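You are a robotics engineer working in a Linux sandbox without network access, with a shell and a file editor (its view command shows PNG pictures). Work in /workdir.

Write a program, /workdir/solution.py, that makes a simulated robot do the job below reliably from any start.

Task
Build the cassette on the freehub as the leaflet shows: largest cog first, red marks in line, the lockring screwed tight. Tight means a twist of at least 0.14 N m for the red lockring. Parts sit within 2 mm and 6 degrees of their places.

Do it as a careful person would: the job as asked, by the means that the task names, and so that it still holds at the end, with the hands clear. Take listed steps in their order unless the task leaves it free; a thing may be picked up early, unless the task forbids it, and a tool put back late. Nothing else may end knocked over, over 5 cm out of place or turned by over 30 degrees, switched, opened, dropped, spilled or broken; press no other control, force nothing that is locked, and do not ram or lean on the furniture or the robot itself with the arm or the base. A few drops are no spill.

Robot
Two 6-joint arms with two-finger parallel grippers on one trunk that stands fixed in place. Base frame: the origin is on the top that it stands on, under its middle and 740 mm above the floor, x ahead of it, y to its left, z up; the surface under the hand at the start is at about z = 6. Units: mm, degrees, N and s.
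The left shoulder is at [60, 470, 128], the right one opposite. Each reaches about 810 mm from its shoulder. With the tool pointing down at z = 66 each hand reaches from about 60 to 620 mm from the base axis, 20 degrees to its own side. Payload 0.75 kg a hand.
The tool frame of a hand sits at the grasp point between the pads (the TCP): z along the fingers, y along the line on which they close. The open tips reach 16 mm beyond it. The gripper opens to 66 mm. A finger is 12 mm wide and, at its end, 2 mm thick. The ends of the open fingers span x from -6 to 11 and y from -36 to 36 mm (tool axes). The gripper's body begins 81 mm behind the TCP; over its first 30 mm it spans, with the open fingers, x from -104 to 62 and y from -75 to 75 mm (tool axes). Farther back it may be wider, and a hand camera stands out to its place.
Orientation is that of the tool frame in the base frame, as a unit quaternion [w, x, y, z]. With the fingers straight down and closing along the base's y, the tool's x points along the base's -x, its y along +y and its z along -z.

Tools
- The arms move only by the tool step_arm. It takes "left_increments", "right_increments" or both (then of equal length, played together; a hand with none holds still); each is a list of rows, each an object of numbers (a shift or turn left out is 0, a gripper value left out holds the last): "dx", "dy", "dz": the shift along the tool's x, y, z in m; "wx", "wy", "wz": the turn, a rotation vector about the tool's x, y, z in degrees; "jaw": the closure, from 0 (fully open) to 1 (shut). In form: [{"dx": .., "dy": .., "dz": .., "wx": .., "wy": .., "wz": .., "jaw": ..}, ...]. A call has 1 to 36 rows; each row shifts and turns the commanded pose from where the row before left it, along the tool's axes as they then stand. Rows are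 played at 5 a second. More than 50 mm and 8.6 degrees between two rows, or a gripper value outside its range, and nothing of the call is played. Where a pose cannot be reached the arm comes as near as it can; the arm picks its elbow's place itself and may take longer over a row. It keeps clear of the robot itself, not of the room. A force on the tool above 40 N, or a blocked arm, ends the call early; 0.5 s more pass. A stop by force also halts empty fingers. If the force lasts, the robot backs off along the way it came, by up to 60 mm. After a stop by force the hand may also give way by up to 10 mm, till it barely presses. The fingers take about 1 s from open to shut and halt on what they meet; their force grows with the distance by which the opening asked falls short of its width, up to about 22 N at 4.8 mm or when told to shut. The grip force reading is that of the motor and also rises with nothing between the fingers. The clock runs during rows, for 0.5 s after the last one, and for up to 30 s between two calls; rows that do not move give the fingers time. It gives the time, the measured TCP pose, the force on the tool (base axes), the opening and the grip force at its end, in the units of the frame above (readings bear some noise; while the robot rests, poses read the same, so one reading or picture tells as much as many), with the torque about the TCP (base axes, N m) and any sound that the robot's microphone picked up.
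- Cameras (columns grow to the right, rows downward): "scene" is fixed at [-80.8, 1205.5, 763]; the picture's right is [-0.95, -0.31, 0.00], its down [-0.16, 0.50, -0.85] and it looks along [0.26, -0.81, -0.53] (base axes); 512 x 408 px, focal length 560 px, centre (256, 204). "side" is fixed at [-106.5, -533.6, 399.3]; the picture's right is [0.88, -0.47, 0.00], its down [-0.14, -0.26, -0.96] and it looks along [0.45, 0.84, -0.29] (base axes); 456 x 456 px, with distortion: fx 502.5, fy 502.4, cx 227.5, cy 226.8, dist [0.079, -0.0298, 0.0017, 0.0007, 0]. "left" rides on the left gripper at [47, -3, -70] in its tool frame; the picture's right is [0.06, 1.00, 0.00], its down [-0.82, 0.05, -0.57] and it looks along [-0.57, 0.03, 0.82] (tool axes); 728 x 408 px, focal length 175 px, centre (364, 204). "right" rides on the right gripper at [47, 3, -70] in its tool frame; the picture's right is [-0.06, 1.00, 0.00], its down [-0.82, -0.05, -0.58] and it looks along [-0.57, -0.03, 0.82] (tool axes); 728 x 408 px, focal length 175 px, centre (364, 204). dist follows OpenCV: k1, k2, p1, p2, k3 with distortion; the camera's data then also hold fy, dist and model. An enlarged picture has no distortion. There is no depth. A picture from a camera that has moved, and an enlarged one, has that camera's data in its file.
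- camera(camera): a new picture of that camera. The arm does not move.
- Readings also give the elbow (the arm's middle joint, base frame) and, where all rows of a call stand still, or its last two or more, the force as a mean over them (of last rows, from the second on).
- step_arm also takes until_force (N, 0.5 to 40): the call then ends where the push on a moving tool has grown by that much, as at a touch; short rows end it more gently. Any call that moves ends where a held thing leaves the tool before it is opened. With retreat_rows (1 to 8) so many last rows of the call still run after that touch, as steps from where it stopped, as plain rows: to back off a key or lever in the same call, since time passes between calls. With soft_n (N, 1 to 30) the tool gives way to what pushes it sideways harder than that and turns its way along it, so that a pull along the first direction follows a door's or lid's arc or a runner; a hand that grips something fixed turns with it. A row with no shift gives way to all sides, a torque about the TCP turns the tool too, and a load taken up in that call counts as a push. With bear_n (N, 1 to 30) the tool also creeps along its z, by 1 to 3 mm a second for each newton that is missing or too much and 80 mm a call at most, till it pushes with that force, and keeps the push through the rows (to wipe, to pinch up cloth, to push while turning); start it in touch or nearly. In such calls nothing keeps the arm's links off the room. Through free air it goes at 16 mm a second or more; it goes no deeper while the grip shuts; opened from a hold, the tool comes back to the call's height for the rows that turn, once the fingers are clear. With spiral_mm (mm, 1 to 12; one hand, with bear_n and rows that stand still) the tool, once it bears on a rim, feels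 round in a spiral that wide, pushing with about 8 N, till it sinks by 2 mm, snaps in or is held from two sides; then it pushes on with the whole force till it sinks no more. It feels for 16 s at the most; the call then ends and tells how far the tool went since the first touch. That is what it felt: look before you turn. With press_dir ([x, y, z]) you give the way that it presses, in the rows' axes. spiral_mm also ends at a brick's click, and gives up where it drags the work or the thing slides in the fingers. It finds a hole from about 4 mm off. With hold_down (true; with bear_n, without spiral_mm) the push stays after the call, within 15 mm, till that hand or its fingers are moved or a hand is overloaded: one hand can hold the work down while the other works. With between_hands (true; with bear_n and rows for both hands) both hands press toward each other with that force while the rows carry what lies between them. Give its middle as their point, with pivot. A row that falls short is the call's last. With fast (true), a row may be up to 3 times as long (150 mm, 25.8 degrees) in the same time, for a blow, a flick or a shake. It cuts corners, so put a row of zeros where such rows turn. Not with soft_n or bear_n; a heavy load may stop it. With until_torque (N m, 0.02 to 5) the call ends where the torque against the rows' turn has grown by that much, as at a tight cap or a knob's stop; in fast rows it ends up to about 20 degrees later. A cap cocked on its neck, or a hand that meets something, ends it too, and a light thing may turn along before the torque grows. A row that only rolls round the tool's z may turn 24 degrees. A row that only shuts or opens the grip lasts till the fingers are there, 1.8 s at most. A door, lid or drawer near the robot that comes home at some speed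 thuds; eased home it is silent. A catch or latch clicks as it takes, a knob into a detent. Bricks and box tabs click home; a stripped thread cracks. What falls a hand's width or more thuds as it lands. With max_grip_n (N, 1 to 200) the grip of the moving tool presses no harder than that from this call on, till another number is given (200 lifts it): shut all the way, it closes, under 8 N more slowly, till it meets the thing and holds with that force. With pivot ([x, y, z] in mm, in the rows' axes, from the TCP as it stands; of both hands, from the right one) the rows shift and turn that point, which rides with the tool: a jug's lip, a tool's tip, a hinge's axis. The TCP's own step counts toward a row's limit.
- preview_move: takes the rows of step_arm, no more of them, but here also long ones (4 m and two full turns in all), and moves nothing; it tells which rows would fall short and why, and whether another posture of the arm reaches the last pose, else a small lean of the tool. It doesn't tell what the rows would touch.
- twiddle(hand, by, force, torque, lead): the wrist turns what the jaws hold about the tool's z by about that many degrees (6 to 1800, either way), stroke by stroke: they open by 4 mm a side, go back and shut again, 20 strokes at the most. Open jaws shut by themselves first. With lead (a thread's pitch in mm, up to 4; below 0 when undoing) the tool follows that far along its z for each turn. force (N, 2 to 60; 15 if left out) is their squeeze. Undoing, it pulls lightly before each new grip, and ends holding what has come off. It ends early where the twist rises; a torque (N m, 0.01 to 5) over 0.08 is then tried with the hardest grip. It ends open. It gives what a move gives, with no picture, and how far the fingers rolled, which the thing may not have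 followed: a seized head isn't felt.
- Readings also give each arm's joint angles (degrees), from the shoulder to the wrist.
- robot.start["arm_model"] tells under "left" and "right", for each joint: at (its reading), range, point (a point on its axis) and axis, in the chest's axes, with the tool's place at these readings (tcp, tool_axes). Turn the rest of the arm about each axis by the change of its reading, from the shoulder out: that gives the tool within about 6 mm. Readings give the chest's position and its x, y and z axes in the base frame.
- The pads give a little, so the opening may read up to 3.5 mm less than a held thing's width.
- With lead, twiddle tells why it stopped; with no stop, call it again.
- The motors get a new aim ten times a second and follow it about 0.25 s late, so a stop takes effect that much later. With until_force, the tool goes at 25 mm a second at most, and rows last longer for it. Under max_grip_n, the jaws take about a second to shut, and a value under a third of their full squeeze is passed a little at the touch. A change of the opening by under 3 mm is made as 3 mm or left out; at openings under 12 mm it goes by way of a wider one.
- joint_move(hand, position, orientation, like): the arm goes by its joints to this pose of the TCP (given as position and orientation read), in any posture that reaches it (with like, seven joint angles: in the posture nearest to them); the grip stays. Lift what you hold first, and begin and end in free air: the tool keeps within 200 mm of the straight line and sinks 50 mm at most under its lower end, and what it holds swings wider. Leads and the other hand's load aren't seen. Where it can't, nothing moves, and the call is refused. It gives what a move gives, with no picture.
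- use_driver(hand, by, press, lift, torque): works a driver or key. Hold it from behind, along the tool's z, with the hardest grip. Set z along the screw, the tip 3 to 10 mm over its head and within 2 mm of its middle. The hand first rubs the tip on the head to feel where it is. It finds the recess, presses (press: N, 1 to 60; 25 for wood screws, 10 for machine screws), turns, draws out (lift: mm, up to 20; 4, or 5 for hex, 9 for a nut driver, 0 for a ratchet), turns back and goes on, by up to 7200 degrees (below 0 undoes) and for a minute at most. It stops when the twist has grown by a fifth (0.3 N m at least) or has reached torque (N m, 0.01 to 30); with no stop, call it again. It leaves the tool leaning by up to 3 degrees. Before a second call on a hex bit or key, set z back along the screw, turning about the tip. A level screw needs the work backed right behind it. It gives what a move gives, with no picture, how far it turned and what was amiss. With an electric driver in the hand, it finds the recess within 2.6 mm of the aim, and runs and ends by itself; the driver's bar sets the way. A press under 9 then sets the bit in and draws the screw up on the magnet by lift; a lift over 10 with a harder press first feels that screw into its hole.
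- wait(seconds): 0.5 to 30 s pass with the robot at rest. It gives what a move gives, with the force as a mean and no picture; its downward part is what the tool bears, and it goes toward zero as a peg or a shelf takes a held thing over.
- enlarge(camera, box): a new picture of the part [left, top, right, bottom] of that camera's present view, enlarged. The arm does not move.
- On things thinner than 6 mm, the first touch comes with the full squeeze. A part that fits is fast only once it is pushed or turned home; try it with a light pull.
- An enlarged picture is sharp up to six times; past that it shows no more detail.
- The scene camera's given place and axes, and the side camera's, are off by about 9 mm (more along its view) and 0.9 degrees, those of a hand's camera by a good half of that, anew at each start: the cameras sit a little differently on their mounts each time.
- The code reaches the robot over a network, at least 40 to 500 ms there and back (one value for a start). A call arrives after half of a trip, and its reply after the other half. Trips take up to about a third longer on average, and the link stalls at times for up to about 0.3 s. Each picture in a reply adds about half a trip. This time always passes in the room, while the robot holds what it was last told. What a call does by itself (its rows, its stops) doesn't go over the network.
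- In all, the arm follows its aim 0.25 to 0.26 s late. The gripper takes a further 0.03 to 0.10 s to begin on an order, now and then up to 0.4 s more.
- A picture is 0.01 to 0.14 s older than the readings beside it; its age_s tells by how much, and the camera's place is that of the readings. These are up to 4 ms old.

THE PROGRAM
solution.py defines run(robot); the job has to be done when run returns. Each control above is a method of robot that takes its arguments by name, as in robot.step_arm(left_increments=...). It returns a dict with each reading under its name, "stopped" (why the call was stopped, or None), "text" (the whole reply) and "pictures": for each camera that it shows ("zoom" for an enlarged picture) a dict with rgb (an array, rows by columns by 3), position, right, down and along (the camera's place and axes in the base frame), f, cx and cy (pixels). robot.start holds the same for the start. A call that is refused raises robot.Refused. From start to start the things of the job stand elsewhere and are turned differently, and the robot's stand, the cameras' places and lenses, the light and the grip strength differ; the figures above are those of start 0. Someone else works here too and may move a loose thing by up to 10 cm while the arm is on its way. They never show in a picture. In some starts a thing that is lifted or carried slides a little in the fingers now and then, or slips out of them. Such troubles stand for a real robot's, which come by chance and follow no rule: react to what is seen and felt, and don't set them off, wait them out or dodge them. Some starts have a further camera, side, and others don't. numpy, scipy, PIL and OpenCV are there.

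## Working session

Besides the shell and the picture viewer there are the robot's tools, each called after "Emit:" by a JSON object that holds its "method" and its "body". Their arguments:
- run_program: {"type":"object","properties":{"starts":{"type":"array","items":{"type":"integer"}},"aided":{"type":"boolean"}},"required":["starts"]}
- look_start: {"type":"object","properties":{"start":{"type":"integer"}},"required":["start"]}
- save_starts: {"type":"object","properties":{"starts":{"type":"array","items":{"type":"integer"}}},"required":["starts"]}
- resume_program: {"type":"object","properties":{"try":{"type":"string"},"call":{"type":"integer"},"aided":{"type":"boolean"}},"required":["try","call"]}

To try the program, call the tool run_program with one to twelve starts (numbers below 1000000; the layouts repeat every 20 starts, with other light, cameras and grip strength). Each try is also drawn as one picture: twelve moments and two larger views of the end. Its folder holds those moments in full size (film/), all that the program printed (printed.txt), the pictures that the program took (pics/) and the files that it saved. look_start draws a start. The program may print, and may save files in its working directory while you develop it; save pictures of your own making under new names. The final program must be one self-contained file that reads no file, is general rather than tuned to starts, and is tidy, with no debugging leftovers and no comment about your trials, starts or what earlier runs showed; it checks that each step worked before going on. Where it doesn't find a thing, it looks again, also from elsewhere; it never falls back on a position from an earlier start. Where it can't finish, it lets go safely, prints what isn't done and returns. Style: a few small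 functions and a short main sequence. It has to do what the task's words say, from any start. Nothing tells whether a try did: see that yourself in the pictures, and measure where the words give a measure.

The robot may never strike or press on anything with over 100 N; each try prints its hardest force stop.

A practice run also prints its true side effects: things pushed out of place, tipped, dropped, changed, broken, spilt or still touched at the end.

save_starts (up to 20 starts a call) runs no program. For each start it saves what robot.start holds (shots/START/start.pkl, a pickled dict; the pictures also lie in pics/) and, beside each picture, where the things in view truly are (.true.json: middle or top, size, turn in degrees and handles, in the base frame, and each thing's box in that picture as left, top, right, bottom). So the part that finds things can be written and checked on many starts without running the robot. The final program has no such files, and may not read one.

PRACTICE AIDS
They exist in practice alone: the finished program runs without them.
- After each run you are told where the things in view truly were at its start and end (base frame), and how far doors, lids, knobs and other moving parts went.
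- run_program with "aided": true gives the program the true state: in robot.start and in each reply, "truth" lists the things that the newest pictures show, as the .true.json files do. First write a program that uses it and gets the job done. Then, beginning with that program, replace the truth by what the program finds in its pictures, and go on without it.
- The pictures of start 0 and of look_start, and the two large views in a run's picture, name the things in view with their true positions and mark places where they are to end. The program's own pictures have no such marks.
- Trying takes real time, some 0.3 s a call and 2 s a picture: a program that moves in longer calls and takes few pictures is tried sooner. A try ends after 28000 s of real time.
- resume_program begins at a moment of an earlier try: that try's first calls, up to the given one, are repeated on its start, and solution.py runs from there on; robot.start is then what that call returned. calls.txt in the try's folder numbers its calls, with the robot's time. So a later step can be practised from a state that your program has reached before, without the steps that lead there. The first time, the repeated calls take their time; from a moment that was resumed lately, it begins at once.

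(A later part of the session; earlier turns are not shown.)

```bash
cd /workdir; python3 - <<'E'
import pickle, json
for n in range(20):
    s=pickle.load(open(f'shots/{n}/start.pkl','rb'))
    print(n, s['left_position'], s['right_position'], list(s['pictures']), s['chest position'], s['chest axes'][0], s['arm_model']['left']['point'][1], s['arm_model']['right']['point'][1],[ (c,p['rgb'].shape[:2],p['f']) for c,p in s['pictures'].items()])
    t=json.load(open(f'shots/{n}/pics/000_scene.true.json'))['things']
    print('    ',[(x['name'].split()[0][:5],x['centre'][:2],x['yaw']) for x in t])
E
```

```text
0 [326.2, 261.7, 241.2] [349.2, -54.1, 239.2] ['scene', 'right', 'left', 'side'] [0.1, 0.0, 128.0] [1.0, 0.0004, 0.0] [60.0, 470.0, 0.0] [60.0, -470.0, 0.0] [('scene', (408, 512), 560.5), ('right', (408, 728), 175.3), ('left', (408, 728), 175.3), ('side', (456, 456), 502.5)]
     [('gold', [295.0, 30.0], -90.0), ('ninet', [245.0, 355.0], -98.0), ('black', [225.0, 100.0], -90.0), ('eight', [455.0, 145.0], -91.0), ('black', [225.0, 30.0], -90.0), ('seven', [350.0, 465.0], -84.0), ('black', [225.0, -40.0], -90.0), ('sixte', [455.0, 355.0], -94.0), ('black', [295.0, 100.0], -90.0), ('fifte', [455.0, 45.0], -87.0), ('black', [295.0, -40.0], -90.0), ('fourt', [455.0, 465.0], -97.0), ('black', [365.0, 100.0], -90.0), ('thirt', [245.0, 465.0], -90.0), ('black', [365.0, 30.0], -90.0), ('twelv', [350.0, 355.0], -83.0)]
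1 [325.5, 136.0, 239.9] [343.1, -84.1, 263.0] ['scene', 'right', 'left', 'side'] [-0.1, -0.1, 127.9] [1.0, 0.0004, 0.0] [60.0, 470.0, 0.0] [60.0, -470.0, 0.0] [('scene', (408, 512), 560.5), ('right', (408, 728), 175.3), ('left', (408, 728), 175.3), ('side', (456, 456), 603.3)]
     [('gold', [295.0, -20.0], -90.0), ('ninet', [245.0, 305.0], -98.0), ('black', [225.0, 50.0], -90.0), ('eight', [455.0, 95.0], -91.0), ('black', [225.0, -20.0], -90.0), ('seven', [350.0, 415.0], -84.0), ('black', [225.0, -90.0], -90.0), ('sixte', [455.0, 305.0], -94.0), ('black', [295.0, 50.0], -90.0), ('fifte', [455.0, -5.0], -87.0), ('black', [295.0, -90.0], -90.0), ('fourt', [455.0, 415.0], -97.0), ('black', [365.0, 50.0], -90.0), ('thirt', [245.0, 415.0], -90.0), ('black', [365.0, -20.0], -90.0), ('twelv', [350.0, 305.0], -83.0)]
2 [291.8, 199.8, 280.9] [287.4, -26.8, 238.9] ['scene', 'right', 'left', 'side'] [0.0, 0.0, 128.0] [1.0, 0.0004, 0.0] [60.0, 470.0, 0.0] [60.0, -470.0, 0.0] [('scene', (408, 512), 504.8), ('right', (408, 728), 175.3), ('left', (408, 728), 175.3), ('side', (456, 456), 494.7)]
     [('gold', [295.0, 30.0], -90.0), ('ninet', [245.0, 355.0], -98.0), ('black', [225.0, 100.0], -90.0), ('eight', [455.0, 145.0], -91.0), ('black', [225.0, 30.0], -90.0), ('seven', [350.0, 465.0], -84.0), ('black', [225.0, -40.0], -90.0), ('sixte', [455.0, 355.0], -94.0), ('black', [295.0, 100.0], -90.0), ('fifte', [455.0, 45.0], -87.0), ('black', [295.0, -40.0], -90.0), ('fourt', [455.0, 465.0], -97.0), ('black', [365.0, 100.0], -90.0), ('thirt', [245.0, 465.0], -90.0), ('black', [365.0, 30.0], -90.0), ('twelv', [350.0, 355.0], -83.0)]
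3 [316.0, 157.5, 240.6] [327.4, -129.4, 240.0] ['scene', 'right', 'left', 'side'] [0.0, 0.2, 128.2] [1.0, 0.0004, 0.0] [60.0, 470.0, 0.0] [60.0, -470.0, 0.0] [('scene', (408, 512), 560.5), ('right', (408, 728), 175.3), ('left', (408, 728), 175.3), ('side', (456, 456), 509.8)]
     [('gold', [295.0, -20.0], -90.0), ('ninet', [245.0, 305.0], -98.0), ('black', [225.0, 50.0], -90.0), ('eight', [455.0, 95.0], -91.0), ('black', [225.0, -20.0], -90.0), ('seven', [350.0, 415.0], -84.0), ('black', [225.0, -90.0], -90.0), ('sixte', [455.0, 305.0], -94.0), ('black', [295.0, 50.0], -90.0), ('fifte', [455.0, -5.0], -87.0), ('black', [295.0, -90.0], -90.0), ('fourt', [455.0, 415.0], -97.0), ('black', [365.0, 50.0], -90.0), ('thirt', [245.0, 415.0], -90.0), ('black', [365.0, -20.0], -90.0), ('twelv', [350.0, 305.0], -83.0)]
4 [363.1, 312.6, 240.9] [346.9, -64.2, 238.9] ['scene', 'right', 'left', 'side'] [-0.1, 0.2, 128.1] [1.0, 0.0, 0.0] [60.0, 470.0, 0.0] [60.0, -470.0, 0.0] [('scene', (408, 512), 560.5), ('right', (408, 728), 175.3), ('left', (408, 728), 175.3), ('side', (456, 456), 564.1)]
     [('gold', [295.0, 30.0], -90.0), ('ninet', [245.0, 355.0], -98.0), ('black', [225.0, 100.0], -90.0), ('eight', [455.0, 145.0], -91.0), ('black', [225.0, 30.0], -90.0), ('seven', [350.0, 465.0], -84.0), ('black', [225.0, -40.0], -90.0), ('sixte', [455.0, 355.0], -94.0), ('black', [295.0, 100.0], -90.0), ('fifte', [455.0, 45.0], -87.0), ('black', [295.0, -40.0], -90.0), ('fourt', [455.0, 465.0], -97.0), ('black', [365.0, 100.0], -90.0), ('thirt', [245.0, 465.0], -90.0), ('black', [365.0, 30.0], -90.0), ('twelv', [350.0, 355.0], -83.0)]
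5 [294.8, 195.1, 263.9] [286.0, -37.7, 271.0] ['scene', 'right', 'left', 'side'] [0.1, -0.1, 128.2] [1.0, 0.0, 0.0] [60.0, 470.0, 0.0] [60.0, -470.0, 0.0] [('scene', (408, 512), 451.2), ('right', (408, 728), 175.3), ('left', (408, 728), 175.3), ('side', (456, 456), 603.3)]
     [('gold', [295.0, 30.0], -90.0), ('ninet', [245.0, 355.0], -98.0), ('black', [225.0, 100.0], -90.0), ('eight', [455.0, 145.0], -91.0), ('black', [225.0, 30.0], -90.0), ('seven', [350.0, 465.0], -84.0), ('black', [225.0, -40.0], -90.0), ('sixte', [455.0, 355.0], -94.0), ('black', [295.0, 100.0], -90.0), ('fifte', [455.0, 45.0], -87.0), ('black', [295.0, -40.0], -90.0), ('fourt', [455.0, 465.0], -97.0), ('black', [365.0, 100.0], -90.0), ('thirt', [245.0, 465.0], -90.0), ('black', [365.0, 30.0], -90.0), ('twelv', [350.0, 355.0], -83.0)]
6 [333.2, 251.8, 240.6] [283.6, -54.2, 278.9] ['scene', 'right', 'left', 'side'] [0.0, -0.0, 127.9] [1.0, 0.0, 0.0] [60.0, 470.0, 0.0] [60.0, -470.0, 0.0] [('scene', (408, 512), 553.7), ('right', (408, 728), 175.3), ('left', (408, 728), 175.3), ('side', (456, 456), 513.3)]
     [('gold', [295.0, 30.0], -90.0), ('ninet', [245.0, 355.0], -98.0), ('black', [225.0, 100.0], -90.0), ('eight', [455.0, 145.0], -91.0), ('black', [225.0, 30.0], -90.0), ('seven', [350.0, 465.0], -84.0), ('black', [225.0, -40.0], -90.0), ('sixte', [455.0, 355.0], -94.0), ('black', [295.0, 100.0], -90.0), ('fifte', [455.0, 45.0], -87.0), ('black', [295.0, -40.0], -90.0), ('fourt', [455.0, 465.0], -97.0), ('black', [365.0, 100.0], -90.0), ('thirt', [245.0, 465.0], -90.0), ('black', [365.0, 30.0], -90.0), ('twelv', [350.0, 355.0], -83.0)]
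7 [295.4, 195.0, 291.6] [346.9, -67.1, 238.8] ['scene', 'right', 'left', 'side'] [-0.1, -0.0, 128.1] [1.0, 0.0004, 0.0] [60.0, 470.0, 0.0] [60.0, -470.0, 0.0] [('scene', (408, 512), 560.5), ('right', (408, 728), 175.3), ('left', (408, 728), 175.3), ('side', (456, 456), 601.0)]
     [('gold', [295.0, 30.0], -90.0), ('ninet', [245.0, 355.0], -98.0), ('black', [225.0, 100.0], -90.0), ('eight', [455.0, 145.0], -91.0), ('black', [225.0, 30.0], -90.0), ('seven', [350.0, 465.0], -84.0), ('black', [225.0, -40.0], -90.0), ('sixte', [455.0, 355.0], -94.0), ('black', [295.0, 100.0], -90.0), ('fifte', [455.0, 45.0], -87.0), ('black', [295.0, -40.0], -90.0), ('fourt', [455.0, 465.0], -97.0), ('black', [365.0, 100.0], -90.0), ('thirt', [245.0, 465.0], -90.0), ('black', [365.0, 30.0], -90.0), ('twelv', [350.0, 355.0], -83.0)]
8 [378.4, 252.8, 240.9] [287.6, -25.3, 238.7] ['scene', 'right', 'left', 'side'] [0.0, -0.1, 128.0] [1.0, 0.0004, 0.0] [60.0, 470.0, 0.0] [60.0, -470.0, 0.0] [('scene', (408, 512), 489.5), ('right', (408, 728), 175.3), ('left', (408, 728), 175.3), ('side', (456, 456), 440.0)]
     [('gold', [245.0, 30.0], -90.0), ('ninet', [195.0, 355.0], -98.0), ('black', [175.0, 100.0], -90.0), ('eight', [405.0, 145.0], -91.0), ('black', [175.0, 30.0], -90.0), ('seven', [300.0, 465.0], -84.0), ('black', [175.0, -40.0], -90.0), ('sixte', [405.0, 355.0], -94.0), ('black', [245.0, 100.0], -90.0), ('fifte', [405.0, 45.0], -87.0), ('black', [245.0, -40.0], -90.0), ('fourt', [405.0, 465.0], -97.0), ('black', [315.0, 100.0], -90.0), ('thirt', [195.0, 465.0], -90.0), ('black', [315.0, 30.0], -90.0), ('twelv', [300.0, 355.0], -83.0)]
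9 [340.5, 242.6, 268.2] [288.2, -23.4, 238.5] ['scene', 'right', 'left', 'side'] [0.1, 0.0, 128.0] [1.0, 0.0, 0.0] [60.0, 470.0, 0.0] [60.0, -470.0, 0.0] [('scene', (408, 512), 560.5), ('right', (408, 728), 175.3), ('left', (408, 728), 175.3), ('side', (456, 456), 450.4)]
     [('gold', [295.0, 30.0], -90.0), ('ninet', [245.0, 355.0], -98.0), ('black', [225.0, 100.0], -90.0), ('eight', [455.0, 145.0], -91.0), ('black', [225.0, 30.0], -90.0), ('seven', [350.0, 465.0], -84.0), ('black', [225.0, -40.0], -90.0), ('sixte', [455.0, 355.0], -94.0), ('black', [295.0, 100.0], -90.0), ('fifte', [455.0, 45.0], -87.0), ('black', [295.0, -40.0], -90.0), ('fourt', [455.0, 465.0], -97.0), ('black', [365.0, 100.0], -90.0), ('thirt', [245.0, 465.0], -90.0), ('black', [365.0, 30.0], -90.0), ('twelv', [350.0, 355.0], -83.0)]
10 [342.1, 298.4, 268.3] [346.0, -70.9, 239.2] ['scene', 'right', 'left', 'side'] [-0.3, -0.2, 127.9] [1.0, 0.0, 0.0] [60.0, 470.0, 0.0] [60.0, -470.0, 0.0] [('scene', (408, 512), 521.8), ('right', (408, 728), 175.3), ('left', (408, 728), 175.3), ('side', (456, 456), 464.1)]
     [('gold', [295.0, 30.0], -90.0), ('ninet', [245.0, 355.0], -98.0), ('black', [225.0, 100.0], -90.0), ('eight', [454.0, 146.0], -96.0), ('black', [225.0, 30.0], -90.0), ('seven', [350.0, 465.0], -84.0), ('black', [225.0, -40.0], -90.0), ('sixte', [455.0, 355.0], -94.0), ('black', [295.0, 100.0], -90.0), ('fifte', [455.0, 45.0], -87.0), ('black', [295.0, -40.0], -90.0), ('fourt', [455.0, 465.0], -97.0), ('black', [365.0, 100.0], -90.0), ('thirt', [245.0, 465.0], -90.0), ('black', [365.0, 30.0], -90.0), ('twelv', [350.0, 355.0], -83.0)]
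11 [345.4, 234.9, 240.7] [344.4, -76.8, 239.3] ['scene', 'right', 'left', 'side'] [-0.1, 0.0, 128.1] [1.0, 0.0, 0.0] [60.0, 470.0, 0.0] [60.0, -470.0, 0.0] [('scene', (408, 512), 560.5), ('right', (408, 728), 175.3), ('left', (408, 728), 175.3), ('side', (456, 456), 603.3)]
     [('gold', [295.0, 30.0], -90.0), ('ninet', [245.0, 355.0], -98.0), ('black', [225.0, 100.0], -90.0), ('eight', [455.0, 145.0], -91.0), ('black', [225.0, 30.0], -90.0), ('seven', [350.0, 465.0], -84.0), ('black', [225.0, -40.0], -90.0), ('sixte', [455.0, 355.0], -94.0), ('black', [295.0, 100.0], -90.0), ('fifte', [455.0, 45.0], -87.0), ('black', [295.0, -40.0], -90.0), ('fourt', [455.0, 465.0], -97.0), ('black', [365.0, 100.0], -90.0), ('thirt', [245.0, 465.0], -90.0), ('black', [365.0, 30.0], -90.0), ('twelv', [350.0, 355.0], -83.0)]
12 [302.9, 182.7, 298.2] [347.1, -63.5, 239.3] ['scene', 'right', 'left', 'side'] [-0.2, -0.1, 127.9] [1.0, 0.0, 0.0] [60.0, 470.0, 0.0] [60.0, -470.0, 0.0] [('scene', (408, 512), 529.5), ('right', (408, 728), 175.3), ('left', (408, 728), 175.3), ('side', (456, 456), 603.3)]
     [('gold', [295.0, 30.0], -90.0), ('ninet', [245.0, 355.0], -98.0), ('black', [225.0, 100.0], -90.0), ('eight', [455.0, 145.0], -91.0), ('black', [225.0, 30.0], -90.0), ('seven', [350.0, 465.0], -84.0), ('black', [225.0, -40.0], -90.0), ('sixte', [455.0, 355.0], -94.0), ('black', [295.0, 100.0], -90.0), ('fifte', [455.0, 45.0], -87.0), ('black', [295.0, -40.0], -90.0), ('fourt', [455.0, 465.0], -97.0), ('black', [365.0, 100.0], -90.0), ('thirt', [245.0, 465.0], -90.0), ('black', [365.0, 30.0], -90.0), ('twelv', [350.0, 355.0], -83.0)]
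13 [367.4, 327.1, 241.0] [287.5, -25.7, 239.4] ['scene', 'right', 'left', 'side'] [-0.2, 0.2, 128.0] [1.0, 0.0004, 0.0] [60.0, 470.0, 0.0] [60.0, -470.0, 0.0] [('scene', (408, 512), 560.5), ('right', (408, 728), 175.3), ('left', (408, 728), 175.3), ('side', (456, 456), 603.3)]
     [('gold', [245.0, 30.0], -90.0), ('ninet', [195.0, 355.0], -98.0), ('black', [175.0, 100.0], -90.0), ('eight', [405.0, 146.0], -83.0), ('black', [175.0, 30.0], -90.0), ('seven', [300.0, 465.0], -84.0), ('black', [175.0, -40.0], -90.0), ('sixte', [405.0, 355.0], -94.0), ('black', [245.0, 100.0], -90.0), ('fifte', [405.0, 45.0], -87.0), ('black', [245.0, -40.0], -90.0), ('fourt', [405.0, 465.0], -97.0), ('black', [315.0, 100.0], -90.0), ('thirt', [195.0, 465.0], -90.0), ('black', [315.0, 30.0], -90.0), ('twelv', [300.0, 355.0], -83.0)]
14 [280.1, 217.1, 320.9] [281.6, -63.3, 284.6] ['scene', 'right', 'left', 'side'] [-0.0, -0.1, 128.0] [1.0, 0.0, 0.0] [60.0, 470.0, 0.0] [60.0, -470.0, 0.0] [('scene', (408, 512), 560.5), ('right', (408, 728), 175.3), ('left', (408, 728), 175.3), ('side', (456, 456), 534.0)]
     [('gold', [295.0, 30.0], -90.0), ('ninet', [245.0, 355.0], -98.0), ('black', [225.0, 100.0], -90.0), ('eight', [455.0, 145.0], -91.0), ('black', [225.0, 30.0], -90.0), ('seven', [350.0, 465.0], -84.0), ('black', [225.0, -40.0], -90.0), ('sixte', [455.0, 355.0], -94.0), ('black', [295.0, 100.0], -90.0), ('fifte', [455.0, 45.0], -87.0), ('black', [295.0, -40.0], -90.0), ('fourt', [455.0, 465.0], -97.0), ('black', [365.0, 100.0], -90.0), ('thirt', [245.0, 465.0], -90.0), ('black', [365.0, 30.0], -90.0), ('twelv', [350.0, 355.0], -83.0)]
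15 [374.3, 263.8, 240.9] [345.4, -75.5, 239.1] ['scene', 'right', 'left', 'side'] [-0.1, 0.1, 127.9] [1.0, 0.0, 0.0] [60.0, 470.0, 0.0] [60.0, -470.0, 0.0] [('scene', (408, 512), 560.5), ('right', (408, 728), 175.3), ('left', (408, 728), 175.3), ('side', (456, 456), 603.3)]
     [('gold', [295.0, 30.0], -90.0), ('ninet', [245.0, 355.0], -98.0), ('black', [225.0, 100.0], -90.0), ('eight', [455.0, 145.0], -91.0), ('black', [225.0, 30.0], -90.0), ('seven', [350.0, 465.0], -84.0), ('black', [225.0, -40.0], -90.0), ('sixte', [455.0, 355.0], -94.0), ('black', [295.0, 100.0], -90.0), ('fifte', [455.0, 45.0], -87.0), ('black', [295.0, -40.0], -90.0), ('fourt', [455.0, 465.0], -97.0), ('black', [365.0, 100.0], -90.0), ('thirt', [245.0, 465.0], -90.0), ('black', [365.0, 30.0], -90.0), ('twelv', [350.0, 355.0], -83.0)]
16 [353.3, 223.1, 240.4] [343.6, -79.9, 239.5] ['scene', 'right', 'left', 'side'] [0.0, 0.1, 127.9] [1.0, 0.0004, 0.0] [60.0, 470.0, 0.0] [60.0, -470.0, 0.0] [('scene', (408, 512), 560.5), ('right', (408, 728), 175.3), ('left', (408, 728), 175.3), ('side', (456, 456), 504.4)]
     [('gold', [295.0, 30.0], -90.0), ('ninet', [245.0, 355.0], -98.0), ('black', [225.0, 100.0], -90.0), ('eight', [455.0, 145.0], -91.0), ('black', [225.0, 30.0], -90.0), ('seven', [350.0, 465.0], -84.0), ('black', [225.0, -40.0], -90.0), ('sixte', [455.0, 355.0], -94.0), ('black', [295.0, 100.0], -90.0), ('fifte', [455.0, 45.0], -87.0), ('black', [295.0, -40.0], -90.0), ('fourt', [455.0, 465.0], -97.0), ('black', [365.0, 100.0], -90.0), ('thirt', [244.0, 466.0], -91.0), ('black', [365.0, 30.0], -90.0), ('twelv', [350.0, 355.0], -83.0)]
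17 [357.0, 268.0, 269.7] [348.2, -60.3, 238.8] ['scene', 'right', 'left', 'side'] [0.2, -0.1, 128.1] [1.0, 0.0004, 0.0] [60.0, 470.0, 0.0] [60.0, -470.0, 0.0] [('scene', (408, 512), 544.2), ('right', (408, 728), 175.3), ('left', (408, 728), 175.3), ('side', (456, 456), 484.8)]
     [('gold', [295.0, 30.0], -90.0), ('ninet', [245.0, 355.0], -98.0), ('black', [225.0, 100.0], -90.0), ('eight', [455.0, 145.0], -91.0), ('black', [225.0, 30.0], -90.0), ('seven', [350.0, 465.0], -84.0), ('black', [225.0, -40.0], -90.0), ('sixte', [455.0, 355.0], -94.0), ('black', [295.0, 100.0], -90.0), ('fifte', [455.0, 45.0], -87.0), ('black', [295.0, -40.0], -90.0), ('fourt', [455.0, 465.0], -97.0), ('black', [365.0, 100.0], -90.0), ('thirt', [245.0, 465.0], -90.0), ('black', [365.0, 30.0], -90.0), ('twelv', [350.0, 355.0], -83.0)]
18 [328.0, 259.1, 241.6] [286.0, -38.3, 280.8] ['scene', 'right', 'left', 'side'] [-0.1, -0.1, 127.9] [1.0, 0.0004, 0.0] [60.0, 470.0, 0.0] [60.0, -470.0, 0.0] [('scene', (408, 512), 452.9), ('right', (408, 728), 175.3), ('left', (408, 728), 175.3), ('side', (456, 456), 552.0)]
     [('gold', [295.0, 30.0], -90.0), ('ninet', [245.0, 355.0], -98.0), ('black', [225.0, 100.0], -90.0), ('eight', [455.0, 145.0], -91.0), ('black', [225.0, 30.0], -90.0), ('seven', [350.0, 465.0], -84.0), ('black', [225.0, -40.0], -90.0), ('sixte', [455.0, 355.0], -94.0), ('black', [295.0, 100.0], -90.0), ('fifte', [455.0, 45.0], -87.0), ('black', [295.0, -40.0], -90.0), ('fourt', [455.0, 465.0], -97.0), ('black', [365.0, 100.0], -90.0), ('thirt', [245.0, 465.0], -90.0), ('black', [365.0, 30.0], -90.0), ('twelv', [350.0, 355.0], -83.0)]
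19 [354.8, 220.4, 240.4] [349.2, -52.0, 238.8] ['scene', 'right', 'left', 'side'] [0.0, 0.1, 127.9] [1.0, 0.0, 0.0] [60.0, 470.0, 0.0] [60.0, -470.0, 0.0] [('scene', (408, 512), 516.1), ('right', (408, 728), 175.3), ('left', (408, 728), 175.3), ('side', (456, 456), 575.5)]
     [('gold', [295.0, 30.0], -90.0), ('ninet', [245.0, 355.0], -98.0), ('black', [225.0, 100.0], -90.0), ('eight', [455.0, 145.0], -91.0), ('black', [225.0, 30.0], -90.0), ('seven', [350.0, 465.0], -84.0), ('black', [225.0, -40.0], -90.0), ('sixte', [455.0, 355.0], -94.0), ('black', [295.0, 100.0], -90.0), ('fifte', [455.0, 45.0], -87.0), ('black', [295.0, -40.0], -90.0), ('fourt', [455.0, 465.0], -97.0), ('black', [365.0, 100.0], -90.0), ('thirt', [245.0, 465.0], -90.0), ('black', [365.0, 30.0], -90.0), ('twelv', [350.0, 355.0], -83.0)]
```

```bash
cd /workdir; mkdir -p view; python3 - <<'E'
import pickle, cv2, numpy as np
for cam in ['scene','left']:
    ims=[]
    for n in range(20):
        s=pickle.load(open(f'shots/{n}/start.pkl','rb'))
        im=s['pictures'][cam]['rgb'][:,:,::-1].copy()
        im=cv2.resize(im,(512,408) if cam=='scene' else (728,408))
        cv2.putText(im,str(n),(5,25),0,1,(0,0,255),2)
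        ims.append(im)
    k=4 if cam=='scene' else 3
    while len(ims)%k: ims.append(np.zeros_like(ims[0]))
    g=np.vstack([np.hstack(ims[i:i+k]) for i in range(0,len(ims),k)])
    cv2.imwrite(f'view/all_{cam}.png',g)
E
```

```text
(no output)
```

View /workdir/view/all_left.png

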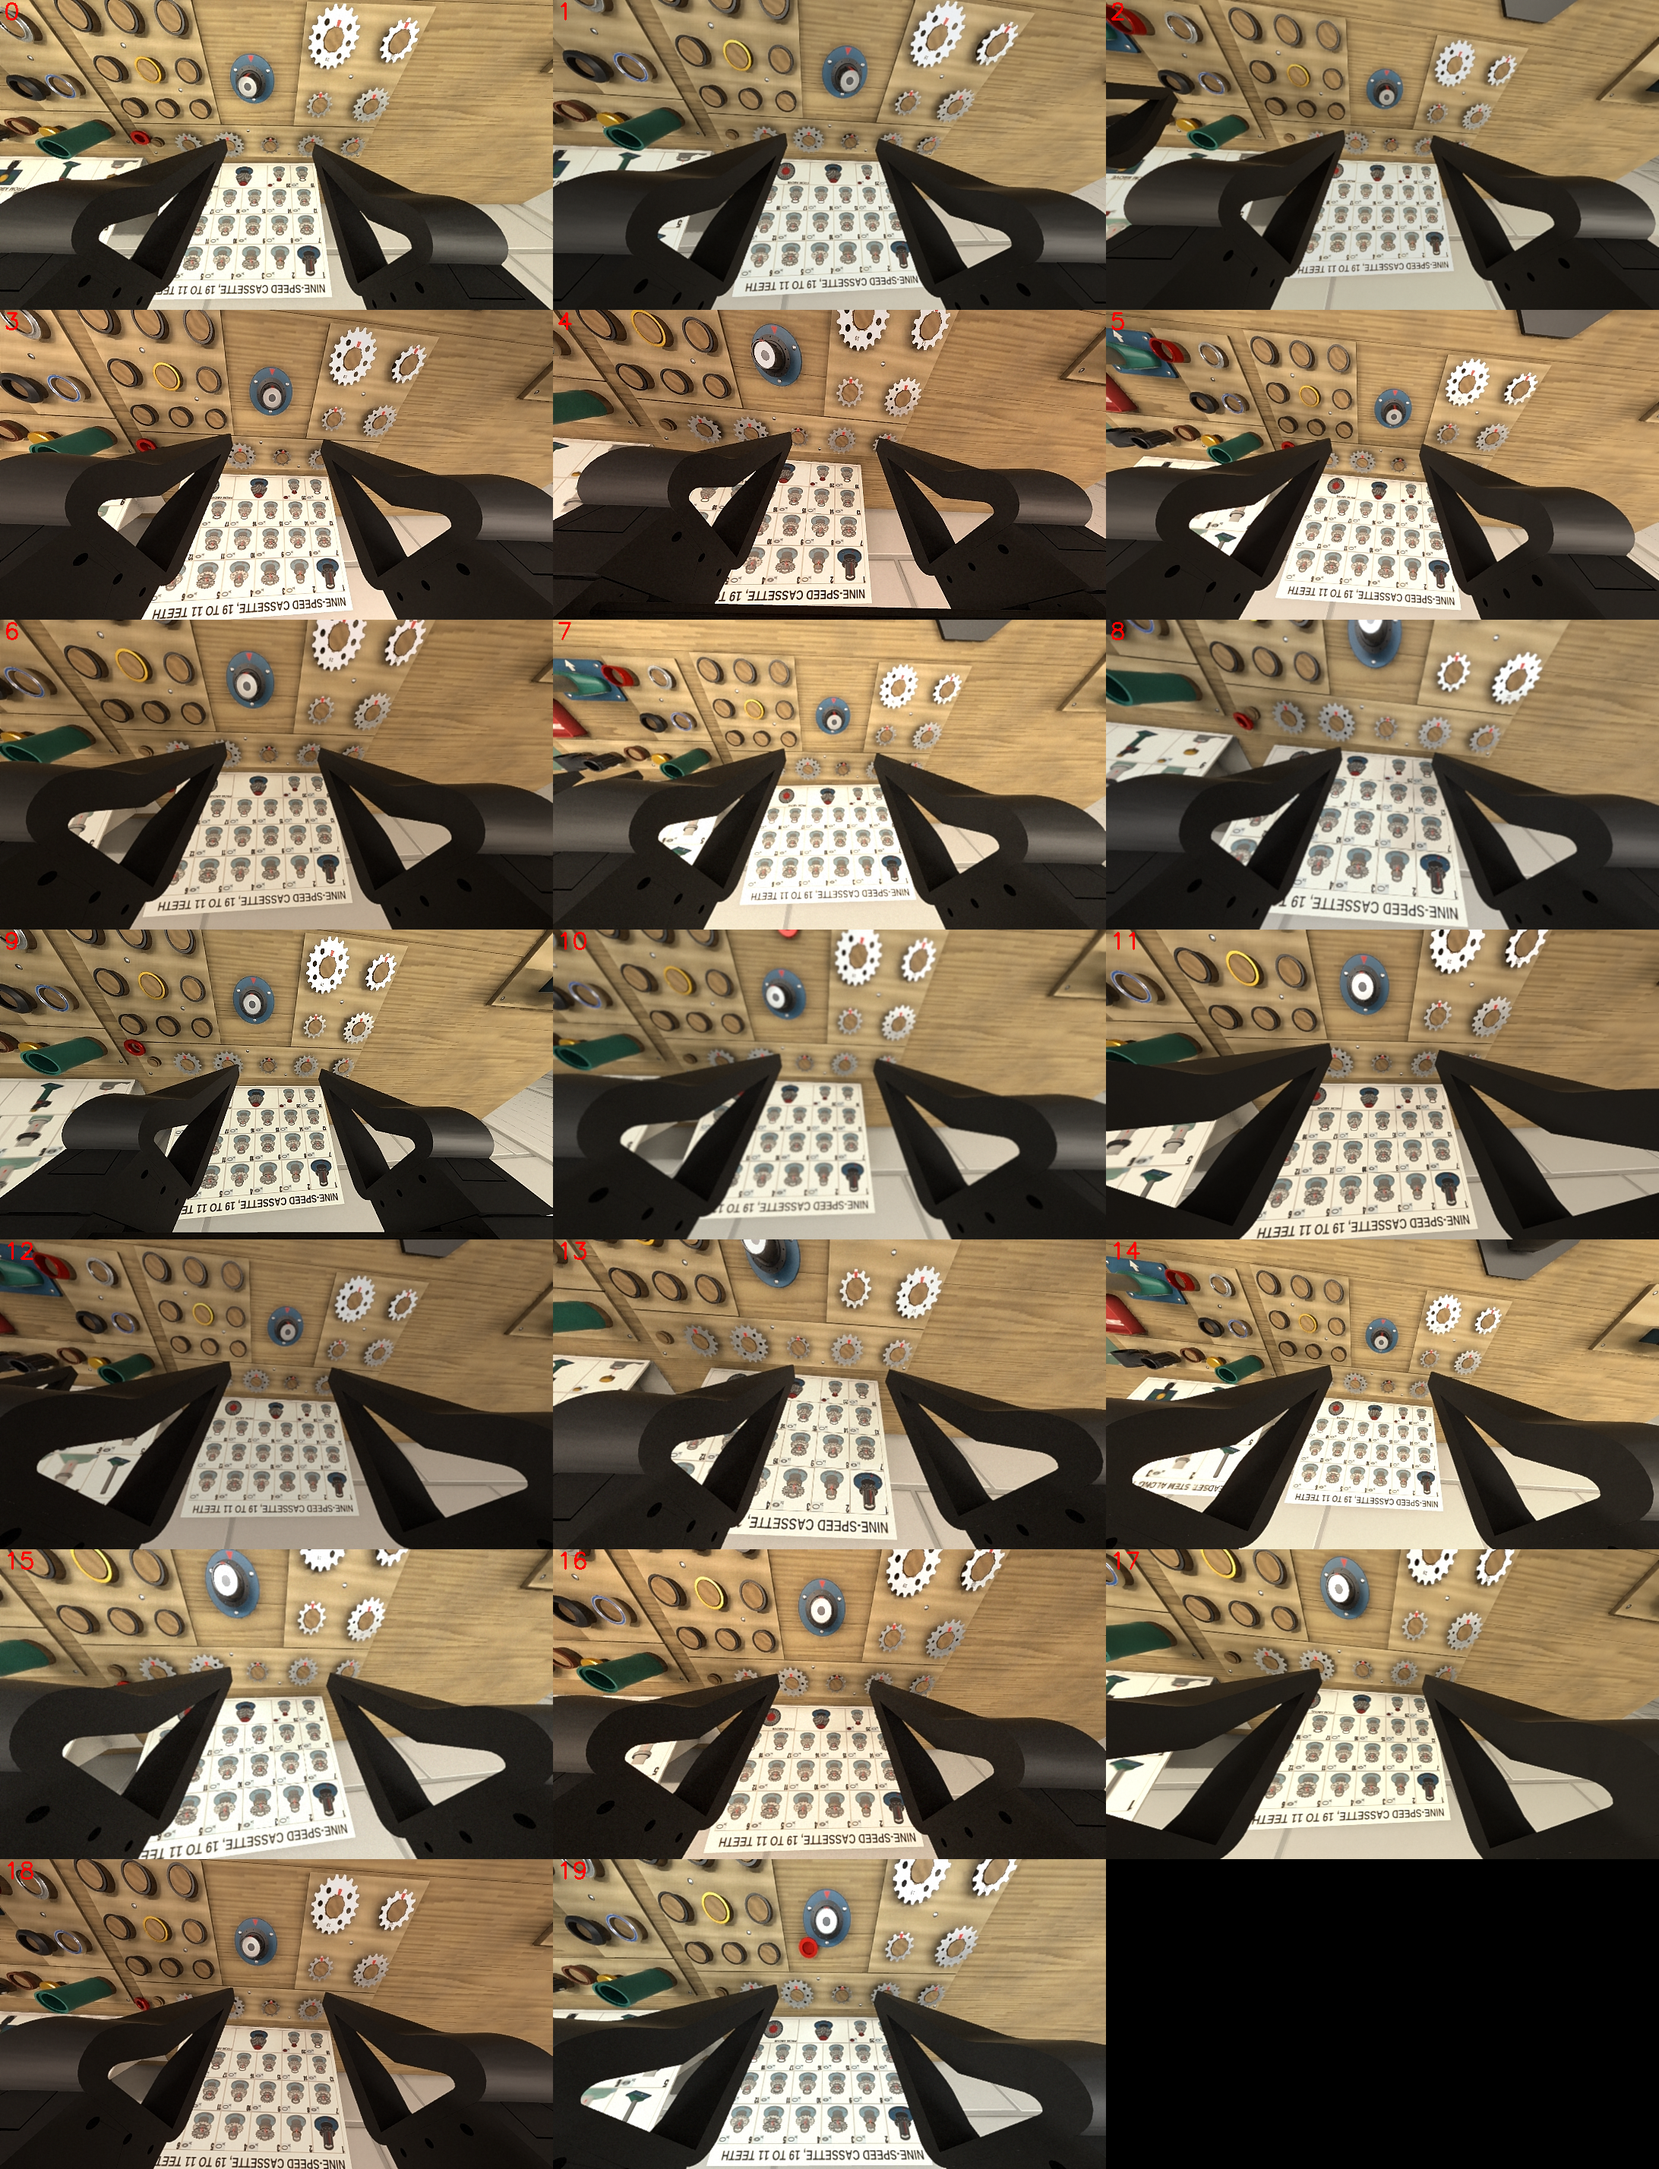

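View /workdir/view/all_scene.png

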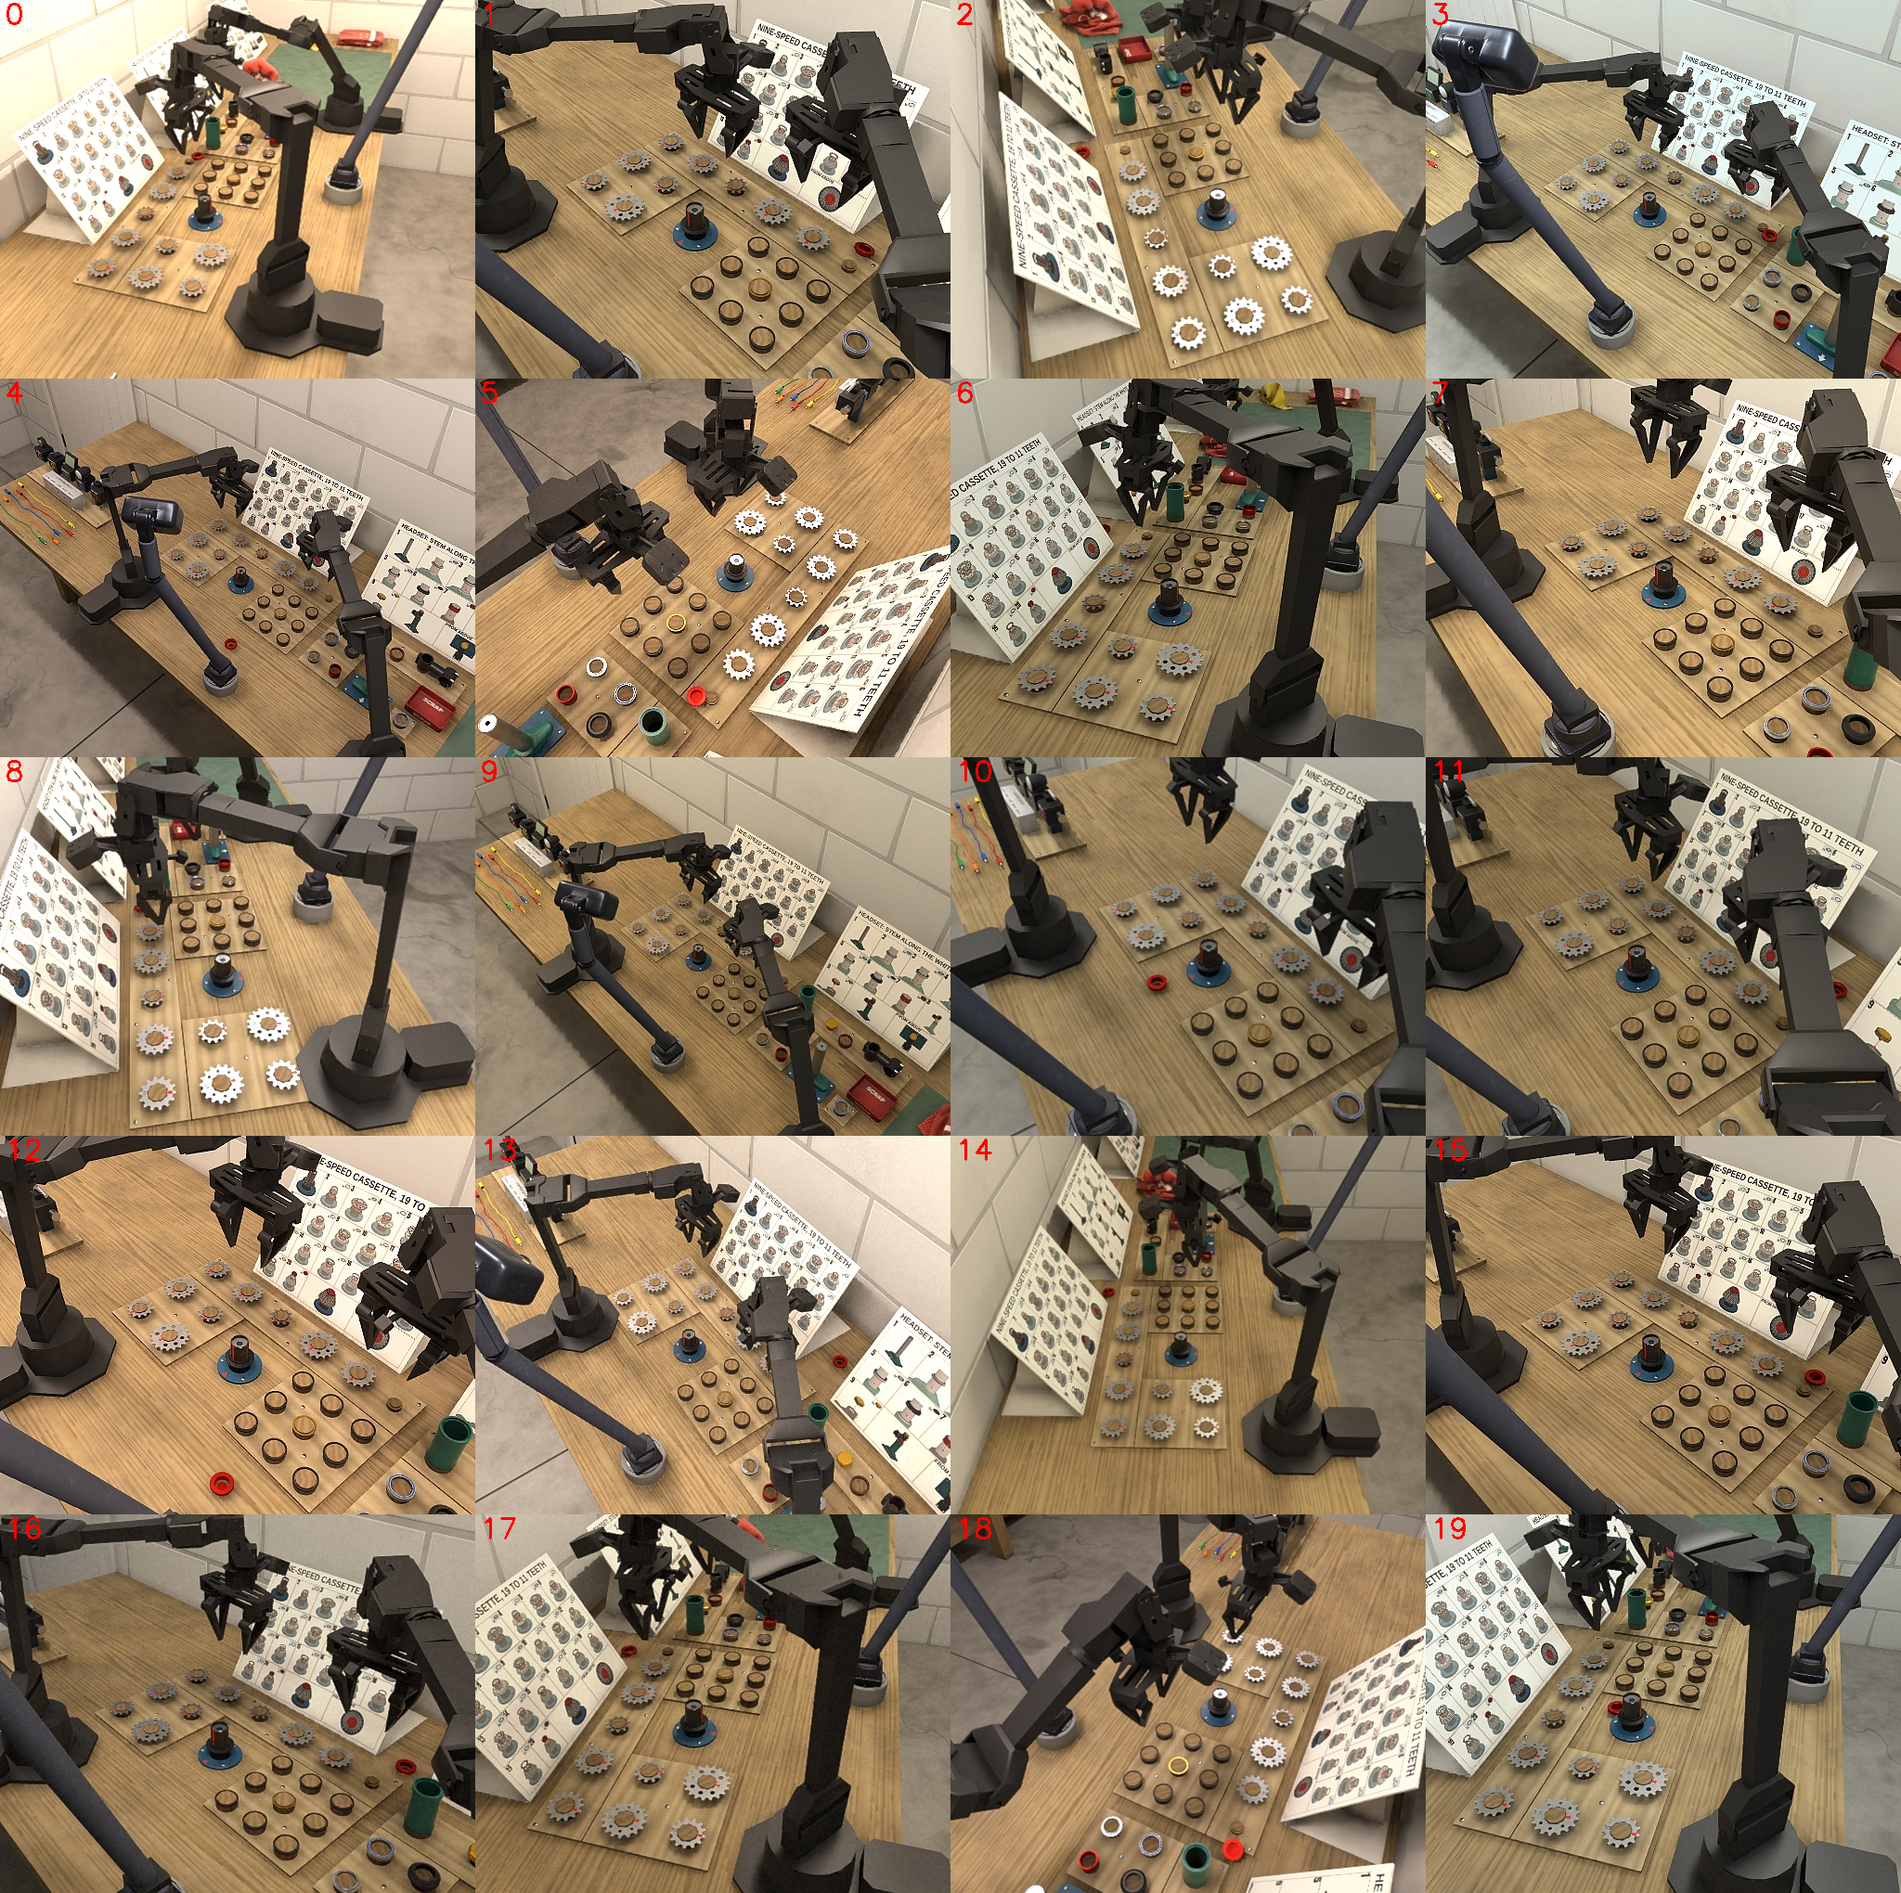

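```bash
cd /workdir; cat > solution.py <<'E'
import numpy as np, cv2
def sv(r,name,key='zoom'):
    p=r['pictures'][key]
    print(name,{k:(v if k!='rgb' else v.shape) for k,v in p.items()})
    cv2.imwrite(name+'.png',p['rgb'][:,:,::-1])
def run(robot):
    print([m for m in dir(robot) if not m.startswith('_')])
    print(robot.start.get('truth'))
    r=robot.enlarge(camera='left',box=[230,200,450,400]); sv(r,'leaf')
    print(r['text'])
    r=robot.enlarge(camera='left',box=[270,50,390,150]); sv(r,'hub')
    r=robot.enlarge(camera='left',box=[390,0,570,100]); sv(r,'cog19')
    r=robot.enlarge(camera='left',box=[300,160,420,220]); sv(r,'cog11')
    r=robot.enlarge(camera='scene',box=[180,190,260,260]); sv(r,'hub_s')
    r=robot.enlarge(camera='scene',box=[10,70,190,270]); sv(r,'leaf_s')
    r=robot.enlarge(camera='side',box=[190,250,270,330]); sv(r,'hub_side')
    r=robot.enlarge(camera='side',box=[290,270,430,380]); sv(r,'lock_side')
    r=robot.step_arm(left_increments=[{'dz':0.01}])
    print(r['text'], r['pictures'].keys())
    print({k:v for k,v in r.items() if k not in('pictures','text')})
    r=robot.wait(seconds=1)
    print(r['text'], r['pictures'].keys())
E
```

```text
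(no output)
```

Emit:
{"method": "run_program", "body": {"starts": [0], "aided": true}}

```text
start 0: the program ran to its end; ended at 4 s after 10 calls; force stops 0; side effects: none; picture: runs/002_start0/film.png
truly, at the start (base frame, mm): gold base shim middle [295.0, 30.0, 21.0], turned -90.0 degrees; nineteen-tooth cog middle [245.0, 355.0, 21.0], turned -98.0 degrees; black cog spacer middle [225.0, 100.0, 21.0], turned -90.0 degrees; eighteen-tooth cog middle [455.0, 145.0, 21.0], turned -91.0 degrees; black cog spacer middle [225.0, 30.0, 21.0], turned -90.0 degrees; seventeen-tooth cog middle [350.0, 465.0, 21.0], turned -84.0 degrees; black cog spacer middle [225.0, -40.0, 21.0], turned -90.0 degrees; sixteen-tooth cog middle [455.0, 355.0, 21.0], turned -94.0 degrees; black cog spacer middle [295.0, 100.0, 21.0], turned -90.0 degrees; fifteen-tooth cog middle [455.0, 45.0, 21.0], turned -87.0 degrees; black cog spacer middle [295.0, -40.0, 21.0], turned -90.0 degrees; fourteen-tooth cog middle [455.0, 465.0, 21.0], turned -97.0 degrees; black cog spacer middle [365.0, 100.0, 21.0], turned -90.0 degrees; thirteen-tooth cog middle [245.0, 465.0, 21.0], turned -90.0 degrees; black cog spacer middle [365.0, 30.0, 21.0], turned -90.0 degrees; twelve-tooth cog middle [350.0, 355.0, 21.0], turned -83.0 degrees
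truly, at the end (base frame, mm): gold base shim middle [295.0, 30.0, 21.0], turned -90.0 degrees; nineteen-tooth cog middle [245.0, 355.0, 21.0], turned -98.0 degrees; black cog spacer middle [225.0, 100.0, 21.0], turned -90.0 degrees; eighteen-tooth cog middle [455.0, 145.0, 21.0], turned -91.0 degrees; black cog spacer middle [225.0, 30.0, 21.0], turned -90.0 degrees; seventeen-tooth cog middle [350.0, 465.0, 21.0], turned -84.0 degrees; black cog spacer middle [225.0, -40.0, 21.0], turned -90.0 degrees; sixteen-tooth cog middle [455.0, 355.0, 21.0], turned -94.0 degrees; black cog spacer middle [295.0, 100.0, 21.0], turned -90.0 degrees; fifteen-tooth cog middle [455.0, 45.0, 21.0], turned -87.0 degrees; black cog spacer middle [295.0, -40.0, 21.0], turned -90.0 degrees; fourteen-tooth cog middle [455.0, 465.0, 21.0], turned -97.0 degrees; black cog spacer middle [365.0, 100.0, 21.0], turned -90.0 degrees; thirteen-tooth cog middle [245.0, 465.0, 21.0], turned -90.0 degrees; black cog spacer middle [365.0, 30.0, 21.0], turned -90.0 degrees; twelve-tooth cog middle [350.0, 355.0, 21.0], turned -83.0 degrees
 'black cog spacer', 'centre': [225.0, 30.0, 21.0], 'size': [41.0, 42.0, 3.0], 'yaw': -90.0, 'tilt': 0, 'foot_top_z': [20.0, 23.0]}, {'name': 'seventeen-tooth cog', 'centre': [350.0, 465.0, 21.0], 'size': [71.0, 72.0, 2.0], 'yaw': -84.0, 'tilt': 0, 'foot_top_z': [20.0, 22.0]}, {'name': 'black cog spacer', 'centre': [225.0, -40.0, 21.0], 'size': [41.0, 42.0, 3.0], 'yaw': -90.0, 'tilt': 0, 'foot_top_z': [20.0, 23.0]}, {'name': 'sixteen-tooth cog', 'centre': [455.0, 355.0, 21.0], 'size': [67.0, 68.0, 2.0], 'yaw': -94.0, 'tilt': 0, 'foot_top_z': [20.0, 22.0]}, {'name': 'black cog spacer', 'centre': [295.0, 100.0, 21.0], 'size': [41.0, 42.0, 3.0], 'yaw': -90.0, 'tilt':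 0, 'foot_top_z': [20.0, 23.0]}, {'name': 'fifteen-tooth cog', 'centre': [455.0, 45.0, 21.0], 'size': [63.0, 64.0, 2.0], 'yaw': -87.0, 'tilt': 0, 'foot_top_z': [20.0, 22.0]}, {'name': 'black cog spacer', 'centre': [295.0, -40.0, 21.0], 'size': [41.0, 42.0, 3.0], 'yaw': -90.0, 'tilt': 0, 'foot_top_z': [20.0, 23.0]}, {'name': 'fourteen-tooth cog', 'centre': [455.0, 465.0, 21.0], 'size': [59.0, 60.0, 2.0], 'yaw': -97.0, 'tilt': 0, 'foot_top_z': [20.0, 22.0]}, {'name': 'black cog spacer', 'centre': [365.0, 100.0, 21.0], 'size': [41.0, 42.0, 3.0], 'yaw': -90.0, 'tilt': 0, 'foot_top_z': [20.0, 23.0]}, {'name': 'thirteen-tooth cog', 'centre': [245.0, 465.0, 21.0], 'size': [55.0, 56.0, 2.0], 'yaw': -90.0, 'tilt': 0, 'foot_top_z': [20.0, 22.0]}, {'name': 'black cog spacer', 'centre': [365.0, 30.0, 21.0], 'size': [41.0, 42.0, 3.0], 'yaw': -90.0, 'tilt': 0, 'foot_top_z': [20.0, 23.0]}, {'name': 'twelve-tooth cog', 'centre': [350.0, 355.0, 21.0], 'size': [51.0, 52.0, 2.0], 'yaw': -83.0, 'tilt': 0, 'foot_top_z': [20.0, 22.0]}]}
time: 4.1
left_position: [326.3, 261.4, 231.7]
left_orientation: [-0.006, 0.001, 1.0, 0.003]
left_wrist_force: [5.6, -4.1, 4.7]
left_mean force: [5.96, -4.54, 4.69]
left_wrist_torque: [0.21, 0.18, 0.0]
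left_finger_gap: 66.0
left_finger_force: 0.1
left_joint angles: [38.0, -3.5, 0.0, 93.4, 0.2, 90.9, 37.8]
left_elbow: [91.9, 445.0, 431.1]
right_position: [349.1, -54.2, 237.3]
right_orientation: [-0.006, -0.002, 1.0, -0.007]
right_wrist_force: [6.3, 9.3, 3.8]
right_mean force: [6.02, 9.33, 4.88]
right_wrist_torque: [-0.23, 0.08, -0.03]
right_finger_gap: 66.0
right_finger_force: 0.0
right_joint angles: [55.2, 37.6, 0.0, 31.4, 0.1, 112.1, 54.9]
right_elbow: [190.9, -281.0, 329.1]
chest position: [0.1, 0.0, 128.0]
chest axes: [[1.0, 0.0, 0.0], [0.0, 1.0, 0.0], [0.0, 0.0, 1.0]] dict_keys([])
```

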